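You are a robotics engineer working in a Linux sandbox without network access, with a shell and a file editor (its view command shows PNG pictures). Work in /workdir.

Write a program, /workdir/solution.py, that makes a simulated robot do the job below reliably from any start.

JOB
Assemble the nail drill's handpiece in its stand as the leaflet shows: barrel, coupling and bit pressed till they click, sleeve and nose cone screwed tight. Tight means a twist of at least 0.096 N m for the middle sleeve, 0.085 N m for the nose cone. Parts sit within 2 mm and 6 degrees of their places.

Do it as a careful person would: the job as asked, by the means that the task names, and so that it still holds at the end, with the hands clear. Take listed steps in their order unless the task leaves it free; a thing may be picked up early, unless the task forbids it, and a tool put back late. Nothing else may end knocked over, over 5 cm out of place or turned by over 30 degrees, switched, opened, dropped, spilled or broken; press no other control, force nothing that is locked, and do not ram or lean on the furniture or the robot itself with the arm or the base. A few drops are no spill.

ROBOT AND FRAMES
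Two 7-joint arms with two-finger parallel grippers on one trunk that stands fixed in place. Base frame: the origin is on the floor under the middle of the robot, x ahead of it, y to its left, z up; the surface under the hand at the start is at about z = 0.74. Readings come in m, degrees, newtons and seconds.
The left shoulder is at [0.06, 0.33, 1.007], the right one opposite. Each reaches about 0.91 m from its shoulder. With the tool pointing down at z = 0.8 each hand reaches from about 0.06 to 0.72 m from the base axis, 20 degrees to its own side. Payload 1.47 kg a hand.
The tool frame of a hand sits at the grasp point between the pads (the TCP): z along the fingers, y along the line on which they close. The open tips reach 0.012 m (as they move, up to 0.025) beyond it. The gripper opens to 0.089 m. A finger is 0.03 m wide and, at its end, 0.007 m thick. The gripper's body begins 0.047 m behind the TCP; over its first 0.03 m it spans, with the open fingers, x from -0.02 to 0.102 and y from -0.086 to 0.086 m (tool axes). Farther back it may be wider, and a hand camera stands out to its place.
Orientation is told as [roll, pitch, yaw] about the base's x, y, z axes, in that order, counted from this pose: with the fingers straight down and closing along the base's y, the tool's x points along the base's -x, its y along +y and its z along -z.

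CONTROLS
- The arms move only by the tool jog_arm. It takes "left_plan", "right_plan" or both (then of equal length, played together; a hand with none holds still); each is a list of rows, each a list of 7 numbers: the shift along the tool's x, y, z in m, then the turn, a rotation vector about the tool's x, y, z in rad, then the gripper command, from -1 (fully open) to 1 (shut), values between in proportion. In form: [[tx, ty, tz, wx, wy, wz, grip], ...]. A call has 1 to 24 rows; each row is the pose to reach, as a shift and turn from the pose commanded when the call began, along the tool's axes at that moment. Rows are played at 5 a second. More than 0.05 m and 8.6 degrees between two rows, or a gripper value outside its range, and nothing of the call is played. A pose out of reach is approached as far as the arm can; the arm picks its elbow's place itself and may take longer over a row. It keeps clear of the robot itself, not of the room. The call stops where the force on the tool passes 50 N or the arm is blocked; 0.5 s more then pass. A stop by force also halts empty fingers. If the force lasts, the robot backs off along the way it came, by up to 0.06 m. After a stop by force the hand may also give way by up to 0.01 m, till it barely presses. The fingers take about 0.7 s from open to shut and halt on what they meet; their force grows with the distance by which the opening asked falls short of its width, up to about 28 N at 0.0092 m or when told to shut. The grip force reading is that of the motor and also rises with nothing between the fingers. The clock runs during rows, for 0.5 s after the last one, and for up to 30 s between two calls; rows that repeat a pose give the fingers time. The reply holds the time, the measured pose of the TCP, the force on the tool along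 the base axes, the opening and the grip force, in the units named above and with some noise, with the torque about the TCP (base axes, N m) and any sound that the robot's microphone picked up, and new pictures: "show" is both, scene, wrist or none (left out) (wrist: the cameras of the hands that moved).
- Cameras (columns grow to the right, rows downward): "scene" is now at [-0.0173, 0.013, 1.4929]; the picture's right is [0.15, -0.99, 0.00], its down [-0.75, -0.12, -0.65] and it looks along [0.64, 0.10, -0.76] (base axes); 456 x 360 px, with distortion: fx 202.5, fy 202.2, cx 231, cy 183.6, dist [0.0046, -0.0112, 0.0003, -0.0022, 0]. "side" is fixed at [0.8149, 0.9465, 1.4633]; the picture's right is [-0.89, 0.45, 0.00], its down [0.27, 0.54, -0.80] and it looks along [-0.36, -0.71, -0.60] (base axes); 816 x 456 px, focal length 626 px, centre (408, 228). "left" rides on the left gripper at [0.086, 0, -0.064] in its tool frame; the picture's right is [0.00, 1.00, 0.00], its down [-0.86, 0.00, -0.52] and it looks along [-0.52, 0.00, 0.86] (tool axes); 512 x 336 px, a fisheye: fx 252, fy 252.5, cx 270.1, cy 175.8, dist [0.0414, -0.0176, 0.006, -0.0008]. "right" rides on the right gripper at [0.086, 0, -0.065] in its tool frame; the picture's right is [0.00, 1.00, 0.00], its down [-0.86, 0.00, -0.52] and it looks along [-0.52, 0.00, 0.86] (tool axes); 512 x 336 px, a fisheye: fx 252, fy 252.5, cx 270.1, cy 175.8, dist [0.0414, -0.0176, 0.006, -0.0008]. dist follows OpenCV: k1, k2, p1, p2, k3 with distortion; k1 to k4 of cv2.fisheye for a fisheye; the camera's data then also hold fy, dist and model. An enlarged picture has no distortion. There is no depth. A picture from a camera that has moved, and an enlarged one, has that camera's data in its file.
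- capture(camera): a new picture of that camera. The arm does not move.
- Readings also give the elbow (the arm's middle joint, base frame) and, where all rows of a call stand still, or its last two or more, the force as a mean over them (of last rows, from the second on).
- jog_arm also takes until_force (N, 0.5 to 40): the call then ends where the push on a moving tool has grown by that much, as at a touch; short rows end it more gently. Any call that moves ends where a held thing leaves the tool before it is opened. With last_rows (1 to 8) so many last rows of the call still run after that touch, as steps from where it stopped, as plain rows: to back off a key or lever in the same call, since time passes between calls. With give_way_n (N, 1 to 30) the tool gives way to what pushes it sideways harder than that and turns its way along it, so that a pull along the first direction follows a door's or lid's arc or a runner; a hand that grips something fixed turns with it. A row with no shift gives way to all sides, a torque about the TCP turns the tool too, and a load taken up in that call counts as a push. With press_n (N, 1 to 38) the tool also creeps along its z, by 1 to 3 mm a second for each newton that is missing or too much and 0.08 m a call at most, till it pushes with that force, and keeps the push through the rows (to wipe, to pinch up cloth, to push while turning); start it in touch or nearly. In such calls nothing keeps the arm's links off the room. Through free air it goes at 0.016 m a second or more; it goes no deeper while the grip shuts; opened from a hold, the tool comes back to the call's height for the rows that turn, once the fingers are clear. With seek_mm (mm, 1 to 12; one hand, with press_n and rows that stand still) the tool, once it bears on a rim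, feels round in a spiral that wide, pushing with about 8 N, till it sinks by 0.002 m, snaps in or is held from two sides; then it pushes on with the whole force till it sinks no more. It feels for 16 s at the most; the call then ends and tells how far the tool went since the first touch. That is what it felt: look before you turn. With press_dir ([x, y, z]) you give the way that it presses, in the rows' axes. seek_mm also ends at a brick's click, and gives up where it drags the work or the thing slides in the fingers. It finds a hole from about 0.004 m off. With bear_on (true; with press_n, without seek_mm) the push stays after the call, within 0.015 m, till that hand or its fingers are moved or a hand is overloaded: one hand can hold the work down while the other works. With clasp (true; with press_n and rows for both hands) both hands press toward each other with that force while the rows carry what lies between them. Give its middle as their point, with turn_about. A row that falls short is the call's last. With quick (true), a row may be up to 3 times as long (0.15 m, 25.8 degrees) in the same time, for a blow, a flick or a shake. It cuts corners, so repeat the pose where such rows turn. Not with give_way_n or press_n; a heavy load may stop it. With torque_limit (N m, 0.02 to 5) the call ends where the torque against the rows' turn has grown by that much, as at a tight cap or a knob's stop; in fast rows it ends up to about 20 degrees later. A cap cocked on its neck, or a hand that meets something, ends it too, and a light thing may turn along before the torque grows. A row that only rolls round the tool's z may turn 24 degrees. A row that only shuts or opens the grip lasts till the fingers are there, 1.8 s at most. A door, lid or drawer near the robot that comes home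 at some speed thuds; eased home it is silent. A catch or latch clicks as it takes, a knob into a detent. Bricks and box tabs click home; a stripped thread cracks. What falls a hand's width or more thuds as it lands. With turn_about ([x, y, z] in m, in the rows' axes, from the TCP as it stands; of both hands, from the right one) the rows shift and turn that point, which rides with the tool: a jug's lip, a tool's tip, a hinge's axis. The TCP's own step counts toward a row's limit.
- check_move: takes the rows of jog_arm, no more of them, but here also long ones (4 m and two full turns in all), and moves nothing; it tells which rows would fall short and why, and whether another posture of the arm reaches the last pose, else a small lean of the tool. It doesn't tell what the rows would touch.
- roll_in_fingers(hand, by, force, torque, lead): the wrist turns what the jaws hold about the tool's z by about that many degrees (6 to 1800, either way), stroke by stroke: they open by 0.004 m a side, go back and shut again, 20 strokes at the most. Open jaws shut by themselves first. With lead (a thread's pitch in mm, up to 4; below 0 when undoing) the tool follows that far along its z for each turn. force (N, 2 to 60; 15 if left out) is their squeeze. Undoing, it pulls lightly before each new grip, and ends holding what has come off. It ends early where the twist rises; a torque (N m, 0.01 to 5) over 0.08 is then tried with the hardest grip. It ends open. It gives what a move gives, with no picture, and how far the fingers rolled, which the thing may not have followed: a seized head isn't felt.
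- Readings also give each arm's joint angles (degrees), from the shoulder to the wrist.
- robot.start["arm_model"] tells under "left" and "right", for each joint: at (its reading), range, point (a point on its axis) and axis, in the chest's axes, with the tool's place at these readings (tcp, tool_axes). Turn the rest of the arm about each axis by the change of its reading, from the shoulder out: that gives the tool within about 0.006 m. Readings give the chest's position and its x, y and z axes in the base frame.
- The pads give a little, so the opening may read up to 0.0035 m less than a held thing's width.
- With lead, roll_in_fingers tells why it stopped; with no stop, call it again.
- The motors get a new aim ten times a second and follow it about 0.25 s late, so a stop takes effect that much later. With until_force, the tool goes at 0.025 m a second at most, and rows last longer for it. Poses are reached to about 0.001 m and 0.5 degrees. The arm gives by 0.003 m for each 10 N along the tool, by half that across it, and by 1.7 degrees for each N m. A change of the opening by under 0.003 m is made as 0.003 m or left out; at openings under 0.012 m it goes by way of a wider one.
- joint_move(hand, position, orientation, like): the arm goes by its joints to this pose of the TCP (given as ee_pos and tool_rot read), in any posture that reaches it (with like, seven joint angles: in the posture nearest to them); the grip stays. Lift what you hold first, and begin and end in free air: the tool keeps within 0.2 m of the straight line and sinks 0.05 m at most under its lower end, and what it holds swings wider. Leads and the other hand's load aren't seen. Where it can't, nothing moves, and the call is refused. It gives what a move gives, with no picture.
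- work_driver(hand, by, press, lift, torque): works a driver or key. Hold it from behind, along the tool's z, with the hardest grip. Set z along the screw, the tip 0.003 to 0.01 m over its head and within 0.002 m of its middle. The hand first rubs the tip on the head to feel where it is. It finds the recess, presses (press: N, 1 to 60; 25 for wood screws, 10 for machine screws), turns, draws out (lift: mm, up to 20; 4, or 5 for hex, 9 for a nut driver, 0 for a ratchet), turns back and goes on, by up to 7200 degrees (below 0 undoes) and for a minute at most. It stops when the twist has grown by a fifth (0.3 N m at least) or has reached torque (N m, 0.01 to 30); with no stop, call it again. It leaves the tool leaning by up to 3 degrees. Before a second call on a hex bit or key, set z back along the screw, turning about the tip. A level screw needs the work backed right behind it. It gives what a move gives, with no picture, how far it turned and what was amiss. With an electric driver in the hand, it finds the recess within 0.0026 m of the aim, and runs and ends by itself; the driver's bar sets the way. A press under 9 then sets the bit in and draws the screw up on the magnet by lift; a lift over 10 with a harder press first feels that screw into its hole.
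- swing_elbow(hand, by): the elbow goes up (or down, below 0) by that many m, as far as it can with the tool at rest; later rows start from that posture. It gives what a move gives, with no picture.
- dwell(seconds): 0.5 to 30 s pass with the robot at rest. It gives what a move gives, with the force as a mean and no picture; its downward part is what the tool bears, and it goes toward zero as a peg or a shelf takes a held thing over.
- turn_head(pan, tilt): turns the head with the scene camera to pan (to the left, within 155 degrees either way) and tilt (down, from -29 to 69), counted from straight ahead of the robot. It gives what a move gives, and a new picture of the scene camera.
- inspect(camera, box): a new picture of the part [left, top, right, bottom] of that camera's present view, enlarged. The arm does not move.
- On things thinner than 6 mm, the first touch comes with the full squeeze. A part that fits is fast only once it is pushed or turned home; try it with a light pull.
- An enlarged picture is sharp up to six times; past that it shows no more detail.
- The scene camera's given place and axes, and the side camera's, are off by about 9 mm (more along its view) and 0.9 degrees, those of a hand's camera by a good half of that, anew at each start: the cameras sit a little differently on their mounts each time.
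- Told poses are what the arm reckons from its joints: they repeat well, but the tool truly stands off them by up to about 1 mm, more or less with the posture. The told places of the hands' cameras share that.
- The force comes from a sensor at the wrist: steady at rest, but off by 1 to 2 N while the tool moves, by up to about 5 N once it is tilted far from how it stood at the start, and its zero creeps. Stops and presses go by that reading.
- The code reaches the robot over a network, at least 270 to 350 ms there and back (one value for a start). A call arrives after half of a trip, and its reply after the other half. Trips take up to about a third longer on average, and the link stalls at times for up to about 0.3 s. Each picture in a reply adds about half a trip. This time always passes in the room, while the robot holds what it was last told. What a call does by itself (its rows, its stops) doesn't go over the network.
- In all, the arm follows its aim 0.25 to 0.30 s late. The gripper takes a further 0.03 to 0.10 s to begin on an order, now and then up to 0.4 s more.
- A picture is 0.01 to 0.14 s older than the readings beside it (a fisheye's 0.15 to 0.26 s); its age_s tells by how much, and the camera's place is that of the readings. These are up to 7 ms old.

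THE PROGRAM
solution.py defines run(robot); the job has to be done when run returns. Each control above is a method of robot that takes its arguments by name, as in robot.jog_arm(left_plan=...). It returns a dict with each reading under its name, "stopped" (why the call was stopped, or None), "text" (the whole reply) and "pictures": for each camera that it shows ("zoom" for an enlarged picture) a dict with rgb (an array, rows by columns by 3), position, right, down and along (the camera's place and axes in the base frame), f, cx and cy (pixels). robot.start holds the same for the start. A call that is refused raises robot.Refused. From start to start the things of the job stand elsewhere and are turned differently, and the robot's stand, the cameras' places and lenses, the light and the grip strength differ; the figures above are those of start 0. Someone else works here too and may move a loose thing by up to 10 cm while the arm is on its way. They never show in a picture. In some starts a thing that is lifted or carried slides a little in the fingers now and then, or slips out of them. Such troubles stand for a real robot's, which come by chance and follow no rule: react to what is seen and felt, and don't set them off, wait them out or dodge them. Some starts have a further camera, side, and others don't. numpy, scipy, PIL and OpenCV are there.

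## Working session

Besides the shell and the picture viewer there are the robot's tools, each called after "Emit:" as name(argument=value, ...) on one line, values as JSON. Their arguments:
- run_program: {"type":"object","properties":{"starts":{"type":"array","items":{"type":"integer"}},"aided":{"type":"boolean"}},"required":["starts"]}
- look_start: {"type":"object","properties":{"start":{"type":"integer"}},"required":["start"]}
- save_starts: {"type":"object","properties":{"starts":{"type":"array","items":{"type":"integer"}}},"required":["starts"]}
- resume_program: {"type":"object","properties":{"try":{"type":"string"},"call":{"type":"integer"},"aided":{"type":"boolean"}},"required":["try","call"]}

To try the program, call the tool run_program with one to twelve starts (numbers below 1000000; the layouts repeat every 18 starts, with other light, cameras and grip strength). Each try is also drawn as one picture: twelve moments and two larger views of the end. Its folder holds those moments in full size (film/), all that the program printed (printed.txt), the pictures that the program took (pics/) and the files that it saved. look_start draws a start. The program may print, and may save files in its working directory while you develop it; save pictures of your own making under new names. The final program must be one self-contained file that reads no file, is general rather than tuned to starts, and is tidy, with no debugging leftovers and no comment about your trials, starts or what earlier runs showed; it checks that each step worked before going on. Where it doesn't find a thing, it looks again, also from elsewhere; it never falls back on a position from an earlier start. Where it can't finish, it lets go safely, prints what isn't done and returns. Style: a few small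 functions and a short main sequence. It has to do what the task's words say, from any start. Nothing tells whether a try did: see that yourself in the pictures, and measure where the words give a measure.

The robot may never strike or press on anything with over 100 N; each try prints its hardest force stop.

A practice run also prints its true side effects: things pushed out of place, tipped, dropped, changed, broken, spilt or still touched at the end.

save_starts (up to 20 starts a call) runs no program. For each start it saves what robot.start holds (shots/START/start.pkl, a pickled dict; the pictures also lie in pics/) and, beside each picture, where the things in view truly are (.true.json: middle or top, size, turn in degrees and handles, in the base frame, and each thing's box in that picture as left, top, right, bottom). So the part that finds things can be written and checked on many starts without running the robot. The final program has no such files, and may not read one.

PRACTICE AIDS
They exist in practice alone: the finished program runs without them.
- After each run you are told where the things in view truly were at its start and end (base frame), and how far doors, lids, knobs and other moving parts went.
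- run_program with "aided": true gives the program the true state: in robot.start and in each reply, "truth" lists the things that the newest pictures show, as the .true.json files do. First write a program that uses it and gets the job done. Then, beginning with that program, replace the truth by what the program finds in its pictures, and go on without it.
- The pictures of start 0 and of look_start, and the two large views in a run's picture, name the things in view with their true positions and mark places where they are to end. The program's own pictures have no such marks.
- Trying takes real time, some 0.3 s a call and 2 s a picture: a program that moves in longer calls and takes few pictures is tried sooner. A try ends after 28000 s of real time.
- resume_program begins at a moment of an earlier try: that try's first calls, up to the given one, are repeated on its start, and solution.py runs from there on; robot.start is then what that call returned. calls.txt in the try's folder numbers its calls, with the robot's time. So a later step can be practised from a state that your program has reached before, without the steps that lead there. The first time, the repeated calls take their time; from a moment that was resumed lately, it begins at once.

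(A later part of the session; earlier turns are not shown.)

```bash
cd /workdir; cat dev/80_assembly.py; cat dev/off.py; cat dev/s.sh dev/v.sh res.sh mk.sh; cat /tmp/edit.py
```

```text
# ---------------------------------------------------------------- work at the stack

def upright_at(arm, place):
    """The tool's pose that stands the held part upright on a place, with the least turn."""
    return along(place, UP, (arm.tool @ arm.held)[:3, 0]) @ inverse(arm.held)


def foot_height(arm, bench):
    return (arm.tool @ arm.held - bench.stand)[2, 3]


def watch(arm, bench, part):
    """Points a hand's camera at the top of the stack from its own side and low down, at a wide angle to where it was,
    and so that the other hand hides little of a part that it holds."""
    target, holder = bench.on_axis(bench.top()), arm.other
    offsets = grid(range(-10, 111, 10), (-2, 6, 16))
    directions = np.array([heading(180 - arm.side * azimuth, elevation) for azimuth, elevation in offsets])
    costs = 9 * (directions @ unit((arm.tool @ arm.CAMERA)[:3, 3] - target)) ** 2 + abs(offsets[:, 1] - 6) / 20
    if holder.held is not None:
        hand = hand_solids(holder.tool, holder.opening)
        shown = np.sqrt([1 + len(part.outline(holder.tool @ holder.held, target + 0.22 * way, hand)[0]) for way in directions])
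        costs += 6 * (1 - shown / shown.max())
    aim(arm, bench, target, directions, 0.22, costs + 0.5 * RANDOM.random(len(costs)))


def side_view(arm, bench, part, where):
    """A picture of a part on or over the stack. Its camera is shifted till the mouth of the part's host, which may lean
    a little, shows where it is reckoned to be."""
    host = part.host
    low, high = min(bench.fitted[host] + host.length - 0.03, part.entry), (where - bench.stand)[2, 3] + part.length + 0.01
    view = arm.picture(bench.on_axis((low + high) / 2), high - low)
    upright, (right, down, ahead) = pose(bench.on_axis(bench.fitted[host])), view.camera[:3, :3].T
    mouth = apply(upright, [0, 0, host.length])
    blinds = hand_solids(arm.other.tool, arm.other.opening) + bench.stack(without=host) + part.solids(where)
    spreads = [[[*shift * right, 0, 0, 0], [*shift / 2 * down, 0, 0, 0], [0, 0, 0, *ahead * (0.005 if host is STAND else 0.02)]]
               for shift in (2 * MM, 5 * MM)]
    seen, score = max((align(lambda at, eye: host.outline(at, eye, blinds), upright, mouth, [view], spread, rounds=18)
                       for spread in spreads), key=last)
    say('    register', host.name, score, (apply(seen, [0, 0, host.length]) - mouth) * 1e3, angle(seen[:3, 2], UP), 'from', round(azimuth_of(-ahead)), round(90 - angle(-ahead, UP)))
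    if score < 0.18:
        DEBUG([view], [(part, where), (host, upright)], blinds)
        raise Trouble(f"the {host.name} is not where it was")
    view.camera = pose(mouth - apply(seen, [0, 0, host.length])) @ view.camera
    return view


def observe(arm, bench, part):
    """Measures, in two pictures from the other hand, how the held part hangs over its host, and tells by how much that
    differs from what was reckoned. It may have slid between the pads."""
    where, views = arm.tool @ arm.held, []
    NOTE.update(where=where, part=part.name, arm=arm.name, stand=bench.stand)
    for _ in range(2):
        if views or not arm.other.sees(where[:3, 3]):
            watch(arm.other, bench, part)
        views.append(side_view(arm.other, bench, part, where))
    blinds, (x, y, z) = hand_solids(arm.tool, arm.opening) + bench.stack(), arm.tool[:3, :3].T
    spreads = [[[*slide * x, 0, 0, 0], [*1.5 * MM * y, 0, 0, 0], [*slide * z, 0, 0, 0], [0, 0, 0, *20 * slide * y],
                [0, 0, 0, *0.015 * unit(np.cross(y, where[:3, 2]))]] for slide in (1.2 * MM, 2 * MM, 4 * MM, 4 * MM)]
    results = [align(lambda at, eye: part.outline(at, eye, blinds), where, part.middle(where), views, spread, rounds=18) for spread in spreads]
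    seen, score = max(results, key=lambda result: result[1] / (1 + norm(part.middle(result[0] - where)) / part.length))
    say('  held', (seen - where)[:3, 3] * 1e3, 'tilt', angle(seen[:3, 2], UP), 'score', [round(r[1], 2) for r in results], 'off', (seen - bench.stand)[:2, 3] * 1e3)
    DEBUG(views, [(part, seen), (part.host, pose(bench.on_axis(bench.fitted[part.host])))], blinds)
    if score < 0.18:
        return np.inf
    arm.held = inverse(arm.tool) @ seen
    return norm(apply(seen - where, [[0, 0, 0], [0, 0, 0.03]]), axis=1).max()


def line_up(arm, bench, part):
    """Holds the part upright just over the stack: a little short of its axis, as the arm yields outward when it pushes.
    The joints move in steps, so it takes some tries to come close."""
    for _ in range(3):
        change = observe(arm, bench, part)
        seated = upright_at(arm, bench.on_axis(part.seat + part.slack))
        if hand_room(seated[None], part.width, bench.solids(), seated[:3, 3])[0] < -5 * MM:
            raise Trouble(f"the {part.name} sits too far askew in the fingers")
        arm.jog(upright_at(arm, bench.on_axis(bench.top() + 7 * MM)), pace=0.004)
        if change < 4 * MM:
            break
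    else:
        raise Trouble(f"the {part.name} was not made out in the fingers")
    place = bench.on_axis(bench.top()) + 0.3 * MM * unit((arm.chain.points[0] - bench.on_axis(0)) * [1, 1, 0])
    for height in (3.5, 2, 3, 1.5, 2.5, 1.5):
        arm.jog(upright_at(arm, place + height * MM * UP), pace=0.002)
        if norm((arm.tool @ arm.held)[:2, 3] - place[:2]) < 0.35 * MM and height < 3.5:
            break


def lower(arm, bench, part):
    """Lowers the held part till it bears, feels round if that is on a rim, pushes a snug part in far enough to stay,
    and tells whether it has gone in."""
    def sink_to(height, force):
        arm.jog(arm.shifted((height - foot_height(arm, bench)) * UP), pace=0.0014, until_force=force)
        say('  lowered to', (arm.tool @ arm.held - bench.stand)[:3, 3] * 1e3, arm.reading('contact_force')); tell_truth(part)

    unloaded, clicks, mouth = arm.reading("contact_force")[2], arm.rig.clicks, part.entry + 1.5 * MM * part.snug
    say('  poised', (arm.tool @ arm.held - bench.stand)[:3, 3] * 1e3, arm.reading('contact_force'))
    sink_to(part.seat - 2.5 * MM, 6)
    if part is COUPLING and arm.rig.clicks == clicks and foot_height(arm, bench) < SLACK_COUPLING:
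        arm.held = flipped(part, arm.held)
        raise Trouble("the coupling is upside down")
    if foot_height(arm, bench) > part.entry:
        spiral = [arm.shifted(1.4 * MM * min(1, step / 4, (24 - step) / 8) * heading(45 * step)) for step in range(1, 25)]
        arm.jog(*spiral, press_n=max(1, 4 + unloaded), press_dir=(-UP @ arm.tool[:3, :3]).tolist())
        say('  wiggled to', (arm.tool @ arm.held - bench.stand)[:3, 3] * 1e3, arm.reading('contact_force')); tell_truth(part)
    for force in (12, 20, 25):
        if part.snug and arm.rig.clicks == clicks and foot_height(arm, bench) < mouth:
            sink_to(part.seat - force * 0.6 * MM, force)
        for _ in range(4):
            push = arm.reading("contact_force")[2] - unloaded
            if push > 1.5:
                arm.jog(arm.shifted(0.45 * MM * push * UP))
        if part is BEARING:  # the fingers hide it in its seat
            break
        if abs(foot_height(arm, bench) - part.entry) < 3 * MM:
            observe(arm, bench, part)
            say('  checked', foot_height(arm, bench) * 1e3); tell_truth(part)
        if not part.entry < foot_height(arm, bench) < mouth:
            break
    return foot_height(arm, bench) < mouth


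def insert(arm, bench, part):
    """Brings the held part over the stack, puts it into its host and lets go; tells whether it clicked."""
    TAG[0] = 'insert ' + part.name
    drop, clicks = bench.top() + 0.014 - part.seat, arm.rig.clicks
    goals = docks_at(bench.on_axis(part.seat + drop)) @ inverse(arm.held)
    seated = pose(-drop * UP) @ goals
    cramped = hand_room(pose(part.slack * UP) @ seated, part.width, bench.solids(), bench.on_axis(0.1)) < -MM
    far = arm.chain.postures(seated, bench.solids())[1] == np.inf
    arm.reach(goals, bench.solids() + [bench.layer(drop)], sprawl(arm, goals) + 9 * cramped + 9 * far, room=MM)
    for _ in range(5):
        line_up(arm, bench, part)
        if lower(arm, bench, part):
            break
        arm.jog(arm.shifted((bench.top() + 8 * MM - foot_height(arm, bench)) * UP), pace=0.005)
    else:
        raise Trouble(f"the {part.name} does not go in")
    bench.fitted[part] = max(part.seat, foot_height(arm, bench))
    let_go(arm, part)
    return arm.rig.clicks > clicks


def measure(arm, bench, part):
    """Finds from the side how far a part that was put on the stack stands over its seat."""
    TAG[0] = 'measure ' + part.name
    for attempt in range(3):
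        if attempt or not arm.sees(bench.on_axis(bench.top())):
            watch(arm, bench, part)
        view = side_view(arm, bench, part, pose(bench.on_axis(bench.fitted[part])))
        blinds = hand_solids(arm.other.tool, arm.other.opening) + bench.stack(without=part)
        where, score = max((fit(part, pose(bench.on_axis(height)), [view], 0.0006, 1.5, 0.002, blinds, rounds=18)
                            for height in (part.seat, part.seat + 4 * MM, bench.fitted[part])), key=last)
        say('  measured', (where - bench.stand)[:3, 3] * 1e3, 'tilt', angle(where[:3, 2], UP), score); tell_truth(part, STAND)
        DEBUG([view], [(part, where), (part.host, pose(bench.on_axis(bench.fitted[part.host])))], blinds)
        height = (where - bench.stand)[2, 3]
        if score * max(0.7, part.likeness(where, [view], blinds)) > 0.2 and height > part.seat - 3 * MM:
            bench.fitted[part] = height
            return height - part.seat
    bench.lose(part, bench.on_axis(0))
    raise Trouble(f"the {part.name} is not on the stack")


def off_centre(bench, part, where, views):
    """How far views from above show a part's foot to be from the axis of its host, if they show the host."""
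    halfway = pose((where - bench.stand)[:3, 3] * [0.5, 0.5, 0] + bench.on_axis(part.host.seat))
    host, score = fit(part.host, halfway, views, 0.0015, 1, 0.0005, bench.stack(without=part.host), rounds=18)
    say('  off centre', apply(inverse(host), where[:3, 3])[:2] * 1e3, score)
    return norm(apply(inverse(host), where[:3, 3])[:2]) * (score > 0.25)


def over_stack(rig, bench, part, opening):
    """Brings the hand that reaches best straight over the topmost part. Gives its arm, and the tool's pose that has
    the fingertips level with that part's foot."""
    TAG[0] = 'over ' + part.name
    where, rise = pose(bench.on_axis(bench.fitted[part])), bench.top() - bench.fitted[part] + 0.03
    goals = spins(pose((rise + fingertip(opening)) * UP) @ where @ pose(axes=TOOL_DOWN), range(0, 360, 30))
    arm = min(rig.arms, key=lambda each: each.chain.postures(goals, bench.solids())[1].min())
    park(arm.other, bench)
    goal = goals[arm.reach(goals, bench.solids(), room=0.01)]
    arm.jog(opening=max(opening, 0.03))
    views, blinds = [], bench.stack(without=part)
    for spin in (-90 * np.sign(arm.joints[6] * arm.chain.forward(arm.joints[None])[2][0, 6] @ goal[:3, 2]), 0):
        arm.jog(goal @ turn(UP, spin))
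        views.append(arm.picture(part.middle(where), part.length + 0.04))
        views[-1].ignored = views[-1].cover(hand_solids(arm.tool, arm.opening), MM)
    seen, score = fit(part, where, views, 0.0015, 0, 0.001, blinds, rounds=18)
    say('  over', arm.name, (seen - where)[:3, 3] * 1e3, score, np.degrees(arm.joints[6])); DEBUG(views, [(part, seen)], blinds)
    if score < 0.2:
        raise Trouble(f"the {part.name} was not made out from above")
    if part.snug and off_centre(bench, part, seen, views) > 2.2 * MM:
        del bench.fitted[part]
        bench.loose[part] = seen
        raise Trouble(f"the {part.name} sits on the rim")
    arm.jog(opening=opening)
    return arm, pose((seen - where)[:3, 3] - rise * UP) @ goal


def press(rig, bench, part):
    """Pushes a part down with a fingertip, harder and harder and giving way to the sides, till it clicks;
    gives the arm and whether it did, if it is a part that clicks."""
    arm, goal = over_stack(rig, bench, part, 0.0)
    goal = goal @ pose([0, 3.5 * MM if part is BIT else 0, -part.length])
    clicks, unloaded = rig.clicks, arm.reading("contact_force")
    arm.jog(pose(4 * MM * UP) @ goal, pace=0.008)
    for _ in range(22):
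        force = arm.reading("contact_force") - unloaded
        missing = (43 if part.snug else 18) - force[2]
        say('    press', (arm.tool - goal)[:3, 3] * 1e3, force)
        if rig.clicks > clicks or missing < 0 or (goal - arm.tool)[2, 3] > bench.fitted[part] - part.seat + 4 * MM:
            break
        step = np.r_[np.clip(0.25 * force[:2], -1, 1) * (force[2] > 3), -np.clip(missing / 4, 1, 3.5)]
        if arm.jog(arm.shifted(MM * step), pace=0.002)["stopped"]:
            break
    arm.jog(pose(0.03 * UP) @ goal, pace=0.01)
    return arm, rig.clicks > clicks or not part.clicks


def screw(rig, bench, part, back_first):
    """Turns a part down its thread till the twist is well over what it needs, drawing a stack that leans upright;
    gives the arm and whether it got there."""
    arm, goal = over_stack(rig, bench, part, part.width + 9 * MM)
    goal = pose(np.r_[0.6 * (bench.stand - goal)[:2, 3], max(part.grip[0] + 1.5 * MM, part.grip[1] - 0.016)]) @ goal
    arm.jog(pose(0.012 * UP) @ goal, goal, pace=0.004, until_force=6)
    if back_first:
        rig.call("roll_in_fingers", hand=arm.name, by=-360, force=40, lead=-PITCH)
    for _ in range(3):
        stopped = rig.call("roll_in_fingers", hand=arm.name, by=900, force=20, torque=1.35 * part.tight, lead=PITCH)["stopped"]
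        say('    rolled', (arm.tool - goal)[:3, 3] * 1e3, arm.reading('contact_force'))
        if stopped:
            break
    arm.jog(opening=part.width + 8 * MM)
    arm.jog(arm.shifted((bench.top() - bench.fitted[part] + 0.02) * UP), pace=0.012)
    return arm, "torque" in (stopped or "")


def assemble(rig, bench, part):
    """Puts a part in its place and makes it fast, going over a step again where it did not work."""
    free, fast, efforts = not (part.snug or part.tight), False, 0
    for attempt in range(10):
        try:
            free_hands(rig, bench, part)
            if attempt % 3 == 2:
                calibrate(rig, bench)
            if part in bench.fitted and efforts >= 3:
                loosen(nearer(rig, bench.on_axis(0)), bench, part)
            if part not in bench.fitted:
                arm = fetch(rig, bench, part)
                fast, efforts = insert(arm, bench, part), 0
                if measure(arm.other, bench, part) < TOLERANCE and (fast or free):
                    return True
            efforts += 1
            arm, done = screw(rig, bench, part, efforts > 1) if part.tight else press(rig, bench, part)
            fast = done or (fast and part.clicks)
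            if measure(arm, bench, part) < TOLERANCE and fast:
                return True
            raise Trouble(f"the {part.name} is not home")
        except Trouble as trouble:
            print(f"Trouble: {trouble}.")
            say('TROUBLE', trouble); tell_truth(part)
    with contextlib.suppress(Trouble):
        free_hands(rig, bench, part)
    return False


def prepare(rig, bench):
    """Finds the stand and the parts; tells whether the stand was found."""
    for _ in range(3):
        try:
            get_bearings(rig, bench)
            search(rig, bench, LEAFLET_ORDER)
            checkpoint('searched', rig, bench)
            return True
        except Trouble as trouble:
            print(f"Trouble: {trouble}.")
            say('TROUBLE', trouble)
    return False


def run(robot):
    rig, bench, undone = Rig(robot), Bench(), list(LEAFLET_ORDER)
    if prepare(rig, bench):
        while undone and assemble(rig, bench, undone[0]):
            bench.fitted[undone[0]] = undone[0].seat
            checkpoint('done ' + undone[0].name, rig, bench)
            undone.pop(0)
    for arm in rig.arms:
        with contextlib.suppress(Trouble):
            park(arm, bench)
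    print("Not fitted: " + ", ".join(part.name for part in undone) if undone else "The handpiece is assembled.")
import sys,glob,pickle,time,os
os.environ["OMP_NUM_THREADS"]=os.environ["OPENBLAS_NUM_THREADS"]="1"
NOLOG=1
def say(*a): print(*[np.round(x,4).tolist() if isinstance(x,(np.ndarray,float)) else x for x in a])
for _f in sorted(glob.glob('/workdir/dev/[1-8][0-9]_*.py')): exec(compile(open(_f).read(),_f,'exec'))
np.set_printoptions(precision=4,suppress=True,linewidth=200)
def rundir(run):
    r,_,st=str(run).partition('.')
    return glob.glob(f'/workdir/runs/{int(r):03d}_start{st or "*"}')[0]
def load(run):
    d=rundir(run)
    L=pickle.load(open(d+'/log.pkl','rb'))
    for e in L:
        if 'png' in e.get('shot',{}): e['shot']['rgb']=cv2.imdecode(e['shot']['png'],1)
    return L
def view_of(e,mount=None):
    if e['cam']=='scene': return View(e['shot'])
    T=e['tools'][e['cam']]; m=e['mount'] if mount is None else mount
    v=View(e['shot'],T@m@inverse(T)); v.tool=T
    if e.get('white') is not None: v.white=e['white']
    return v
def draw(v,items,scale=1,crop=None,col=(0,255,0)):
    im=cv2.resize(v.rgb.astype(np.uint8),None,fx=scale,fy=scale,interpolation=cv2.INTER_CUBIC).copy()
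    for pts in items:
        if len(pts)==0: continue
        for u in (v.pixels(pts)+0.5)*scale-0.5:
            if 0<=u[0]<im.shape[1]-1 and 0<=u[1]<im.shape[0]-1: im[int(round(u[1])),int(round(u[0]))]=col
    return im
def sheet(ims,cols,path='/tmp/a.png'):
    h=max(i.shape[0] for i in ims);w=max(i.shape[1] for i in ims)
    S=np.zeros((h*((len(ims)+cols-1)//cols),w*cols,3),np.uint8)
    for k,i in enumerate(ims): S[k//cols*h:k//cols*h+i.shape[0],k%cols*w:k%cols*w+i.shape[1]]=i
    cv2.imwrite(path,S[...,::-1])
def circle_map(pairs,rs,zs,half=None):
    "pairs: (view, where)"
    out=0
    for v,W in pairs:
        loc=apply(inverse(W),v.eye); f=np.arctan2(loc[1],loc[0])
        a=f+(np.linspace(-1.45,1.45,40) if half else np.linspace(0,2*np.pi,72,endpoint=False))
        Z,R,A=np.meshgrid(zs,rs,a,indexing='ij')
        P=np.stack([R*np.cos(A),R*np.sin(A),Z],-1).reshape(len(zs),-1,3); Q=np.stack([R*np.cos(A+1e-3),R*np.sin(A+1e-3),Z],-1).reshape(len(zs),-1,3)
        u=v.pixels(apply(W,P)); d=unit(v.pixels(apply(W,Q))-u+1e-12)
        E=sample(v.edges(0),u); s=E[...,0]*(d[...,1]**2-d[...,0]**2)-2*E[...,1]*d[...,0]*d[...,1]
        out=out+s.reshape(len(zs),len(rs),-1).mean(2)
    return out/len(pairs)
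def peaks(M,rs,zs,n=14,thr=0.1):
    D=cv2.dilate(M.astype(np.float32),np.ones((7,7))); i,j=np.where((M.astype(np.float32)>=D)&(M>thr)); o=np.argsort(-M[i,j])[:n]
    return sorted([(round(float(rs[j[k]])*1e3,2),round(float(zs[i[k]])*1e3,2),round(float(M[i[k],j[k]]),2)) for k in o],key=lambda t:t[1])
def score(S,W,v,count=700,blur=0):
    P,D=S.outline(W,v.eye,count=count)
    return (Match(v,P,D,W[:3,3]).sums(np.zeros((1,6)))[0],len(P)) if len(P) else (0,0)
def refine_profile(make,params,pairs,fixed=(),iters=4,steps=(0.8,0.4,0.2,0.1),shift=0.0008,tilt=0.5):
    "make(params)->section"
    params=dict(params)
    def total(p):
        S=Shape(*make(**p)); r=np.array([score(S,W,v) for v,W in pairs]); return r[:,0].sum()/r[:,1].sum()
    for it in range(iters):
        S=Shape(*make(**params)); pairs[:]=[(v,fit(S,W,[v],shift,tilt,rounds=18,tries=500)[0]) for v,W in pairs]
        best=total(params)
        for k in params:
            if k in fixed: continue
            for st in steps[min(it,len(steps)-2):]:
                for sg in (1,-1):
                    p=dict(params); p[k]=round(p[k]+sg*st,3); s=total(p)
                    if s>best: best,params=s,p; break
    print(round(best,3),make(**params))
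    return params
def state(run,call):
    global STATE
    d=rundir(run)
    STATE=open(glob.glob(f'{d}/cp_{call if isinstance(call,str) else "%03d_"%call}*')[0]).read()
    return restore(None)
_say=say
exec(compile(open('/workdir/dev/hooks.py').read(),'hooks','exec'))
say=_say

def bench_of(L):
    b=Bench(); ok=read_scene(view_of(L[0]),b); assert ok
    return b

def saved_bench(n):
    b=Bench(); b.table,b.stand,b.board,b.leaflet,c=pickle.load(open(f'/tmp/b{n}.pkl','rb')); b.clutter=[Solid(w,*h) for w,h in c]; return b
def whites(L,b):
    W={}
    for e in L:
        if e['tag']=='calib': W.setdefault(e['cam'],[]).append(unit(np.median(view_of(e).colours(apply(b.stand,rings([(0.035,0.015),(0.045,0.015)],40))),0))*3**.5)
    W={k:np.median(v,0) for k,v in W.items()}
    for e in L: e['white']=W.get(e['cam'])
    return W
#!/bin/bash
# s.sh run : one line per start with its troubles
for d in runs/$(printf %03d $1)_start*; do
echo "${d##*/}: $(grep checkpoint $d/out.txt | tail -1 | sed 's/.*checkpoint//') | leant $(grep -c leant $d/out.txt) refused $(grep -c '!refused' $d/out.txt) thud $(grep -c 'thud' $d/out.txt) | $(grep 'TROUBLE\|Error' $d/out.txt | sed 's/.*TROUBLE //' | uniq -c | sed 's/^ *//' | cut -c1-60 | head -8 | tr '\n' ';')"
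done
#!/bin/bash
# v.sh run.start from to [extra-exclude]
D=runs/$(printf %03d ${1%.*})_start${1#*.}
sed -n "/$2/,/${3:-XXXX}/p" $D/out.txt | grep -v "\(jog_arm\|joint_move\) stops so far: [0-9]*,\? the hardest at [0-9]* N$\|calib\|survey\|register\|    press\|truth stand\|  plan \|changed by as much\|hardest press of base, trunk or arm so far: [0-9]* N\( | stops so far: [0-9]*\)\?$\|ZZZ${4:+\|$4}" | sed -E 's/([0-9]\.[0-9]{3})[0-9]+/\1/g; s/([0-9]{2}\.[0-9])[0-9]+/\1/g; s/, / /g; s/^ *[0-9]+ +//' | cut -c1-${W:-120}
#!/bin/bash
# res.sh run start checkpoint expfile
D=runs/$(printf %03d $1)_start$2; echo "STATE = '$(cat $D/cp_$(printf %03d $3)_*)'" > /tmp/state.py
cat dev/[1-8][0-9]_*.py dev/hooks.py /tmp/state.py "${@:4}" > solution.py; basename $D
#!/bin/bash
cat "$@" > /workdir/solution.py
import re
def sub(path, old, new):
    s = open(path).read()
    assert s.count(old) == 1, (path, s.count(old), old[:60])
    open(path, 'w').write(s.replace(old, new))
def between(path, start, end, new):
    s = open(path).read()
    i = s.index(start); j = s.index(end, i) if end else len(s)
    open(path, 'w').write(s[:i] + new + s[j:])
```

```bash
cd /workdir; cp -r dev /tmp/dev_backup_026; grep -n "press\|TROUBLE\|over \|measured\|truth\|#[0-9]" runs/026_start32/out.txt | sed -n '/bearing/,$p' | head -90 | cut -c1-190
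```

```text
40: 647     #118 found bearing 0.41 alt 0.11 flip 0.30 err 1.0 tilt 0/0 [0.642, -0.0, 0.759] [0.01, -0.0, 1.0]
42: 699     #124 found spindle 0.45 alt 0.12 flip 0.13 err 1.3 tilt 1/0 [0.643, -0.066, 0.777] [-0.01, 0.02, 1.0]
44: 728     #130 found bit 0.36 alt 0.08 flip 0.07 err 2.1 tilt 2/3 [0.555, -0.102, 0.768] [-0.03, 0.03, 1.0]
57: 829   #161 jog_arm stopped in row 14 (left hand): the force on the tool changed by as much as was asked; the commanded pose now lies on the row's line, as far along as the tool got
59: 829    truth barrel [0.61, 0.105, 0.814] yaw 104.0 tilt 1 [0.784, 0.845]
60: 835   #162 jog_arm stopped in row 7 (left hand): the force on the tool changed by as much as was asked; the commanded pose now lies on the row's line, as far along as the tool got
62: 835    truth barrel [0.61, 0.105, 0.809] yaw 104.0 tilt 1 [0.779, 0.839]
64: 840   measured [0.8463, 0.3459, 26.766] tilt 0.5839 0.427
65: 840    truth barrel [0.61, 0.105, 0.809] yaw 104.0 tilt 1 [0.779, 0.839]
66: 840    truth stand [0.61, 0.105, 0.772] yaw -108.0 tilt 0 [0.749, 0.795]
67: 859   over left [-0.8144, 0.5055, 0.9349] 0.3938 -6.2
69: 862     press [-0.4208, 0.3789, 3.0172] [-0.2, 0.2, -0.3]
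70: 863     press [-0.5208, 0.1789, 0.6172] [0.0, 0.0, 0.0]
71: 865     press [0.2792, -0.2211, -0.4828] [-0.5, 0.0, 3.1]
72: 867     press [0.5792, -0.6211, -1.8828] [-1.2, 1.1, 6.6]
73: 870     press [0.7792, -0.0211, -2.3828] [-1.5, 1.1, 10.3]
74: 873     press [0.8792, -0.0211, -2.8828] [-1.7, 1.3, 14.1]
75: 876     press [1.3792, -0.1211, -3.1828] [-3.0, 1.8, 18.4]
76: 879     press [1.1792, 0.3789, -4.0828] [-3.1, 2.1, 22.0]
77: 881     press [1.1792, 0.6789, -4.4828] [-4.4, 2.6, 26.6]
78: 884   #187 jog_arm heard: snap
79: 884     press [-0.1208, 0.2789, -12.7828] [-0.9, 0.2, 18.5]
81: 893   measured [0.0505, 0.0046, 14.8856] tilt 0.596 0.4893
82: 893    truth barrel [0.61, 0.105, 0.797] yaw 104.0 tilt 1 [0.767, 0.827]
83: 893    truth stand [0.61, 0.105, 0.772] yaw -108.0 tilt 0 [0.749, 0.795]
97: 969    truth motor [0.61, 0.105, 0.813] yaw 33.0 tilt 0 [0.779, 0.848]
99: 980   measured [-0.6041, -1.2924, 26.4114] tilt 4.1869 0.4793
100: 980    truth motor [0.61, 0.105, 0.813] yaw 33.0 tilt 1 [0.779, 0.848]
101: 980    truth stand [0.61, 0.105, 0.772] yaw -108.0 tilt 0 [0.749, 0.795]
114:1081   #253 jog_arm stopped in row 9 (left hand): the force on the tool changed by as much as was asked; the commanded pose now lies on the row's line, as far along as the tool got
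116:1081    truth coupling [0.609, 0.105, 0.854] yaw 110.0 tilt 1 [0.845, 0.863]
117:1088   #254 jog_arm stopped in row 8 (left hand): the force on the tool changed by as much as was asked; the commanded pose now lies on the row's line, as far along as the tool got
119:1088    truth coupling [0.609, 0.105, 0.853] yaw 110.0 tilt 1 [0.844, 0.862]
124:1121    truth coupling [0.609, 0.105, 0.853] yaw 110.0 tilt 1 [0.844, 0.862]
126:1128   measured [0.4967, -1.2947, 91.7258] tilt 2.2402 0.737
127:1128    truth coupling [0.609, 0.105, 0.853] yaw 110.0 tilt 1 [0.844, 0.862]
128:1128    truth stand [0.61, 0.105, 0.772] yaw -108.0 tilt 0 [0.749, 0.795]
129:1145   over left [-1.5644, 0.1597, -0.1464] 0.4932 -35.8
131:1148     press [0.0292, 0.0246, 4.0386] [-0.6, 0.0, 0.0]
132:1149     press [0.3292, 0.0246, 0.6386] [-0.6, -0.1, -0.4]
133:1151     press [0.9292, -0.2754, 0.3386] [-0.2, 0.2, 3.8]
134:1155     press [1.4292, -0.2754, 0.1386] [-1.1, -0.2, 7.6]
135:1159     press [1.8292, -0.5754, 0.1386] [-1.3, 0.9, 11.5]
136:1162     press [2.3292, -0.6754, -0.7614] [-2.1, 1.0, 15.7]
137:1166     press [2.4292, -0.9754, -1.1614] [-2.1, 1.5, 18.4]
138:1170   #284 jog_arm heard: snap
139:1170     press [2.3292, -0.6754, -5.1614] [-2.0, 0.4, 18.1]
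141:1180   measured [-0.3072, -1.4789, 86.09] tilt 1.6055 0.5154
142:1180    truth coupling [0.609, 0.105, 0.848] yaw 110.0 tilt 1 [0.839, 0.857]
143:1180    truth stand [0.61, 0.105, 0.772] yaw -108.0 tilt 0 [0.749, 0.795]
156:1266   #321 jog_arm stopped in row 6 (left hand): the force on the tool changed by as much as was asked; the commanded pose now lies on the row's line, as far along as the tool got
158:1266    truth middle sleeve [0.609, 0.106, 0.856] yaw 160.0 tilt 1 [0.823, 0.889]
163:1296    truth middle sleeve [0.609, 0.106, 0.856] yaw 160.0 tilt 1 [0.823, 0.889]
165:1303   measured [-0.6096, 1.9266, 70.391] tilt 0.4485 0.4545
166:1303    truth middle sleeve [0.609, 0.106, 0.856] yaw 160.0 tilt 1 [0.823, 0.889]
167:1303    truth stand [0.61, 0.105, 0.772] yaw -108.0 tilt 0 [0.749, 0.795]
168:1318   over left [-0.7859, 1.335, 0.6228] 0.4048 -6.1
169:1417   #345 roll_in_fingers fingers rolled: 900.0 | strokes: 6
171:1501   #346 roll_in_fingers fingers rolled: 490.0 | strokes: 5 | stopped: the twist at the wrist rose to the torque asked for
174:1511   measured [0.0048, -0.0473, 67.1772] tilt 0.3041 0.4728
175:1511    truth middle sleeve [0.61, 0.105, 0.852] yaw 165.0 tilt 0 [0.819, 0.885]
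176:1511    truth stand [0.61, 0.105, 0.772] yaw -108.0 tilt 0 [0.749, 0.795]
189:1575   #383 jog_arm stopped in row 5 (left hand): the force on the tool changed by as much as was asked; the commanded pose now lies on the row's line, as far along as the tool got
191:1575    truth bearing [0.61, 0.105, 0.888] yaw -100.0 tilt 1 [0.884, 0.892]
193:1588    truth bearing [0.61, 0.105, 0.888] yaw -100.0 tilt 1 [0.884, 0.892]
195:1593    truth bearing [0.611, 0.105, 0.886] yaw -100.0 tilt 1 [0.882, 0.89]
197:1605   measured [0.62, 2.2427, 130.488] tilt 0.4107 0.3897
198:1605    truth bearing [0.61, 0.105, 0.886] yaw -100.0 tilt 1 [0.882, 0.891]
199:1605    truth stand [0.61, 0.105, 0.772] yaw -108.0 tilt 0 [0.749, 0.795]
200:1618   over left [-0.0883, 0.1496, 0.3601] 0.348 -6.3
202:1621     press [-0.547, 0.1348, 3.9699] [0.2, -0.2, 0.3]
203:1622     press [-0.047, -0.0652, 0.9699] [0.1, -0.2, 0.1]
204:1624     press [0.153, -0.1652, -0.6301] [-0.6, 0.6, 2.9]
205:1627     press [0.353, -0.2652, -0.7301] [-0.9, 1.1, 6.4]
206:1630     press [1.453, -0.1652, -0.9301] [-0.4, 0.2, 11.3]
207:1633     press [1.753, -0.2652, -0.9301] [-2.2, 1.0, 15.3]
208:1636     press [2.053, -0.6652, -1.0301] [-2.4, 1.5, 20.2]
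209:1640     press [2.253, -0.6652, -1.0301] [-2.5, 1.0, 23.9]
210:1644     press [2.453, -0.8652, -1.1301] [-3.0, 1.6, 28.8]
211:1649     press [2.753, -0.8652, -1.0301] [-2.8, 1.0, 32.3]
212:1653     press [2.753, -0.8652, -1.1301] [-2.8, 1.5, 35.8]
213:1656     press [2.653, -0.9652, -1.1301] [-1.8, 1.4, 36.6]
214:1659     press [2.653, -0.8652, -1.1301] [-2.5, 0.8, 39.1]
215:1662     press [2.453, -0.6652, -1.1301] [-1.7, 0.6, 40.2]
216:1665     press [2.353, -0.6652, -1.1301] [-2.0, 0.8, 41.6]
217:1669     press [1.753, -0.6652, -1.2301] [-1.4, 0.9, 42.6]
218:1672     press [1.653, -0.6652, -1.2301] [-1.6, 1.1, 43.7]
220:1686   measured [-0.026, -1.4847, 129.8556] tilt 2.4175 0.3946
221:1686    truth bearing [0.606, 0.107, 0.886] yaw -101.0 tilt 2 [0.882, 0.891]
222:1686    truth stand [0.61, 0.105, 0.772] yaw -108.0 tilt 0 [0.749, 0.795]
```

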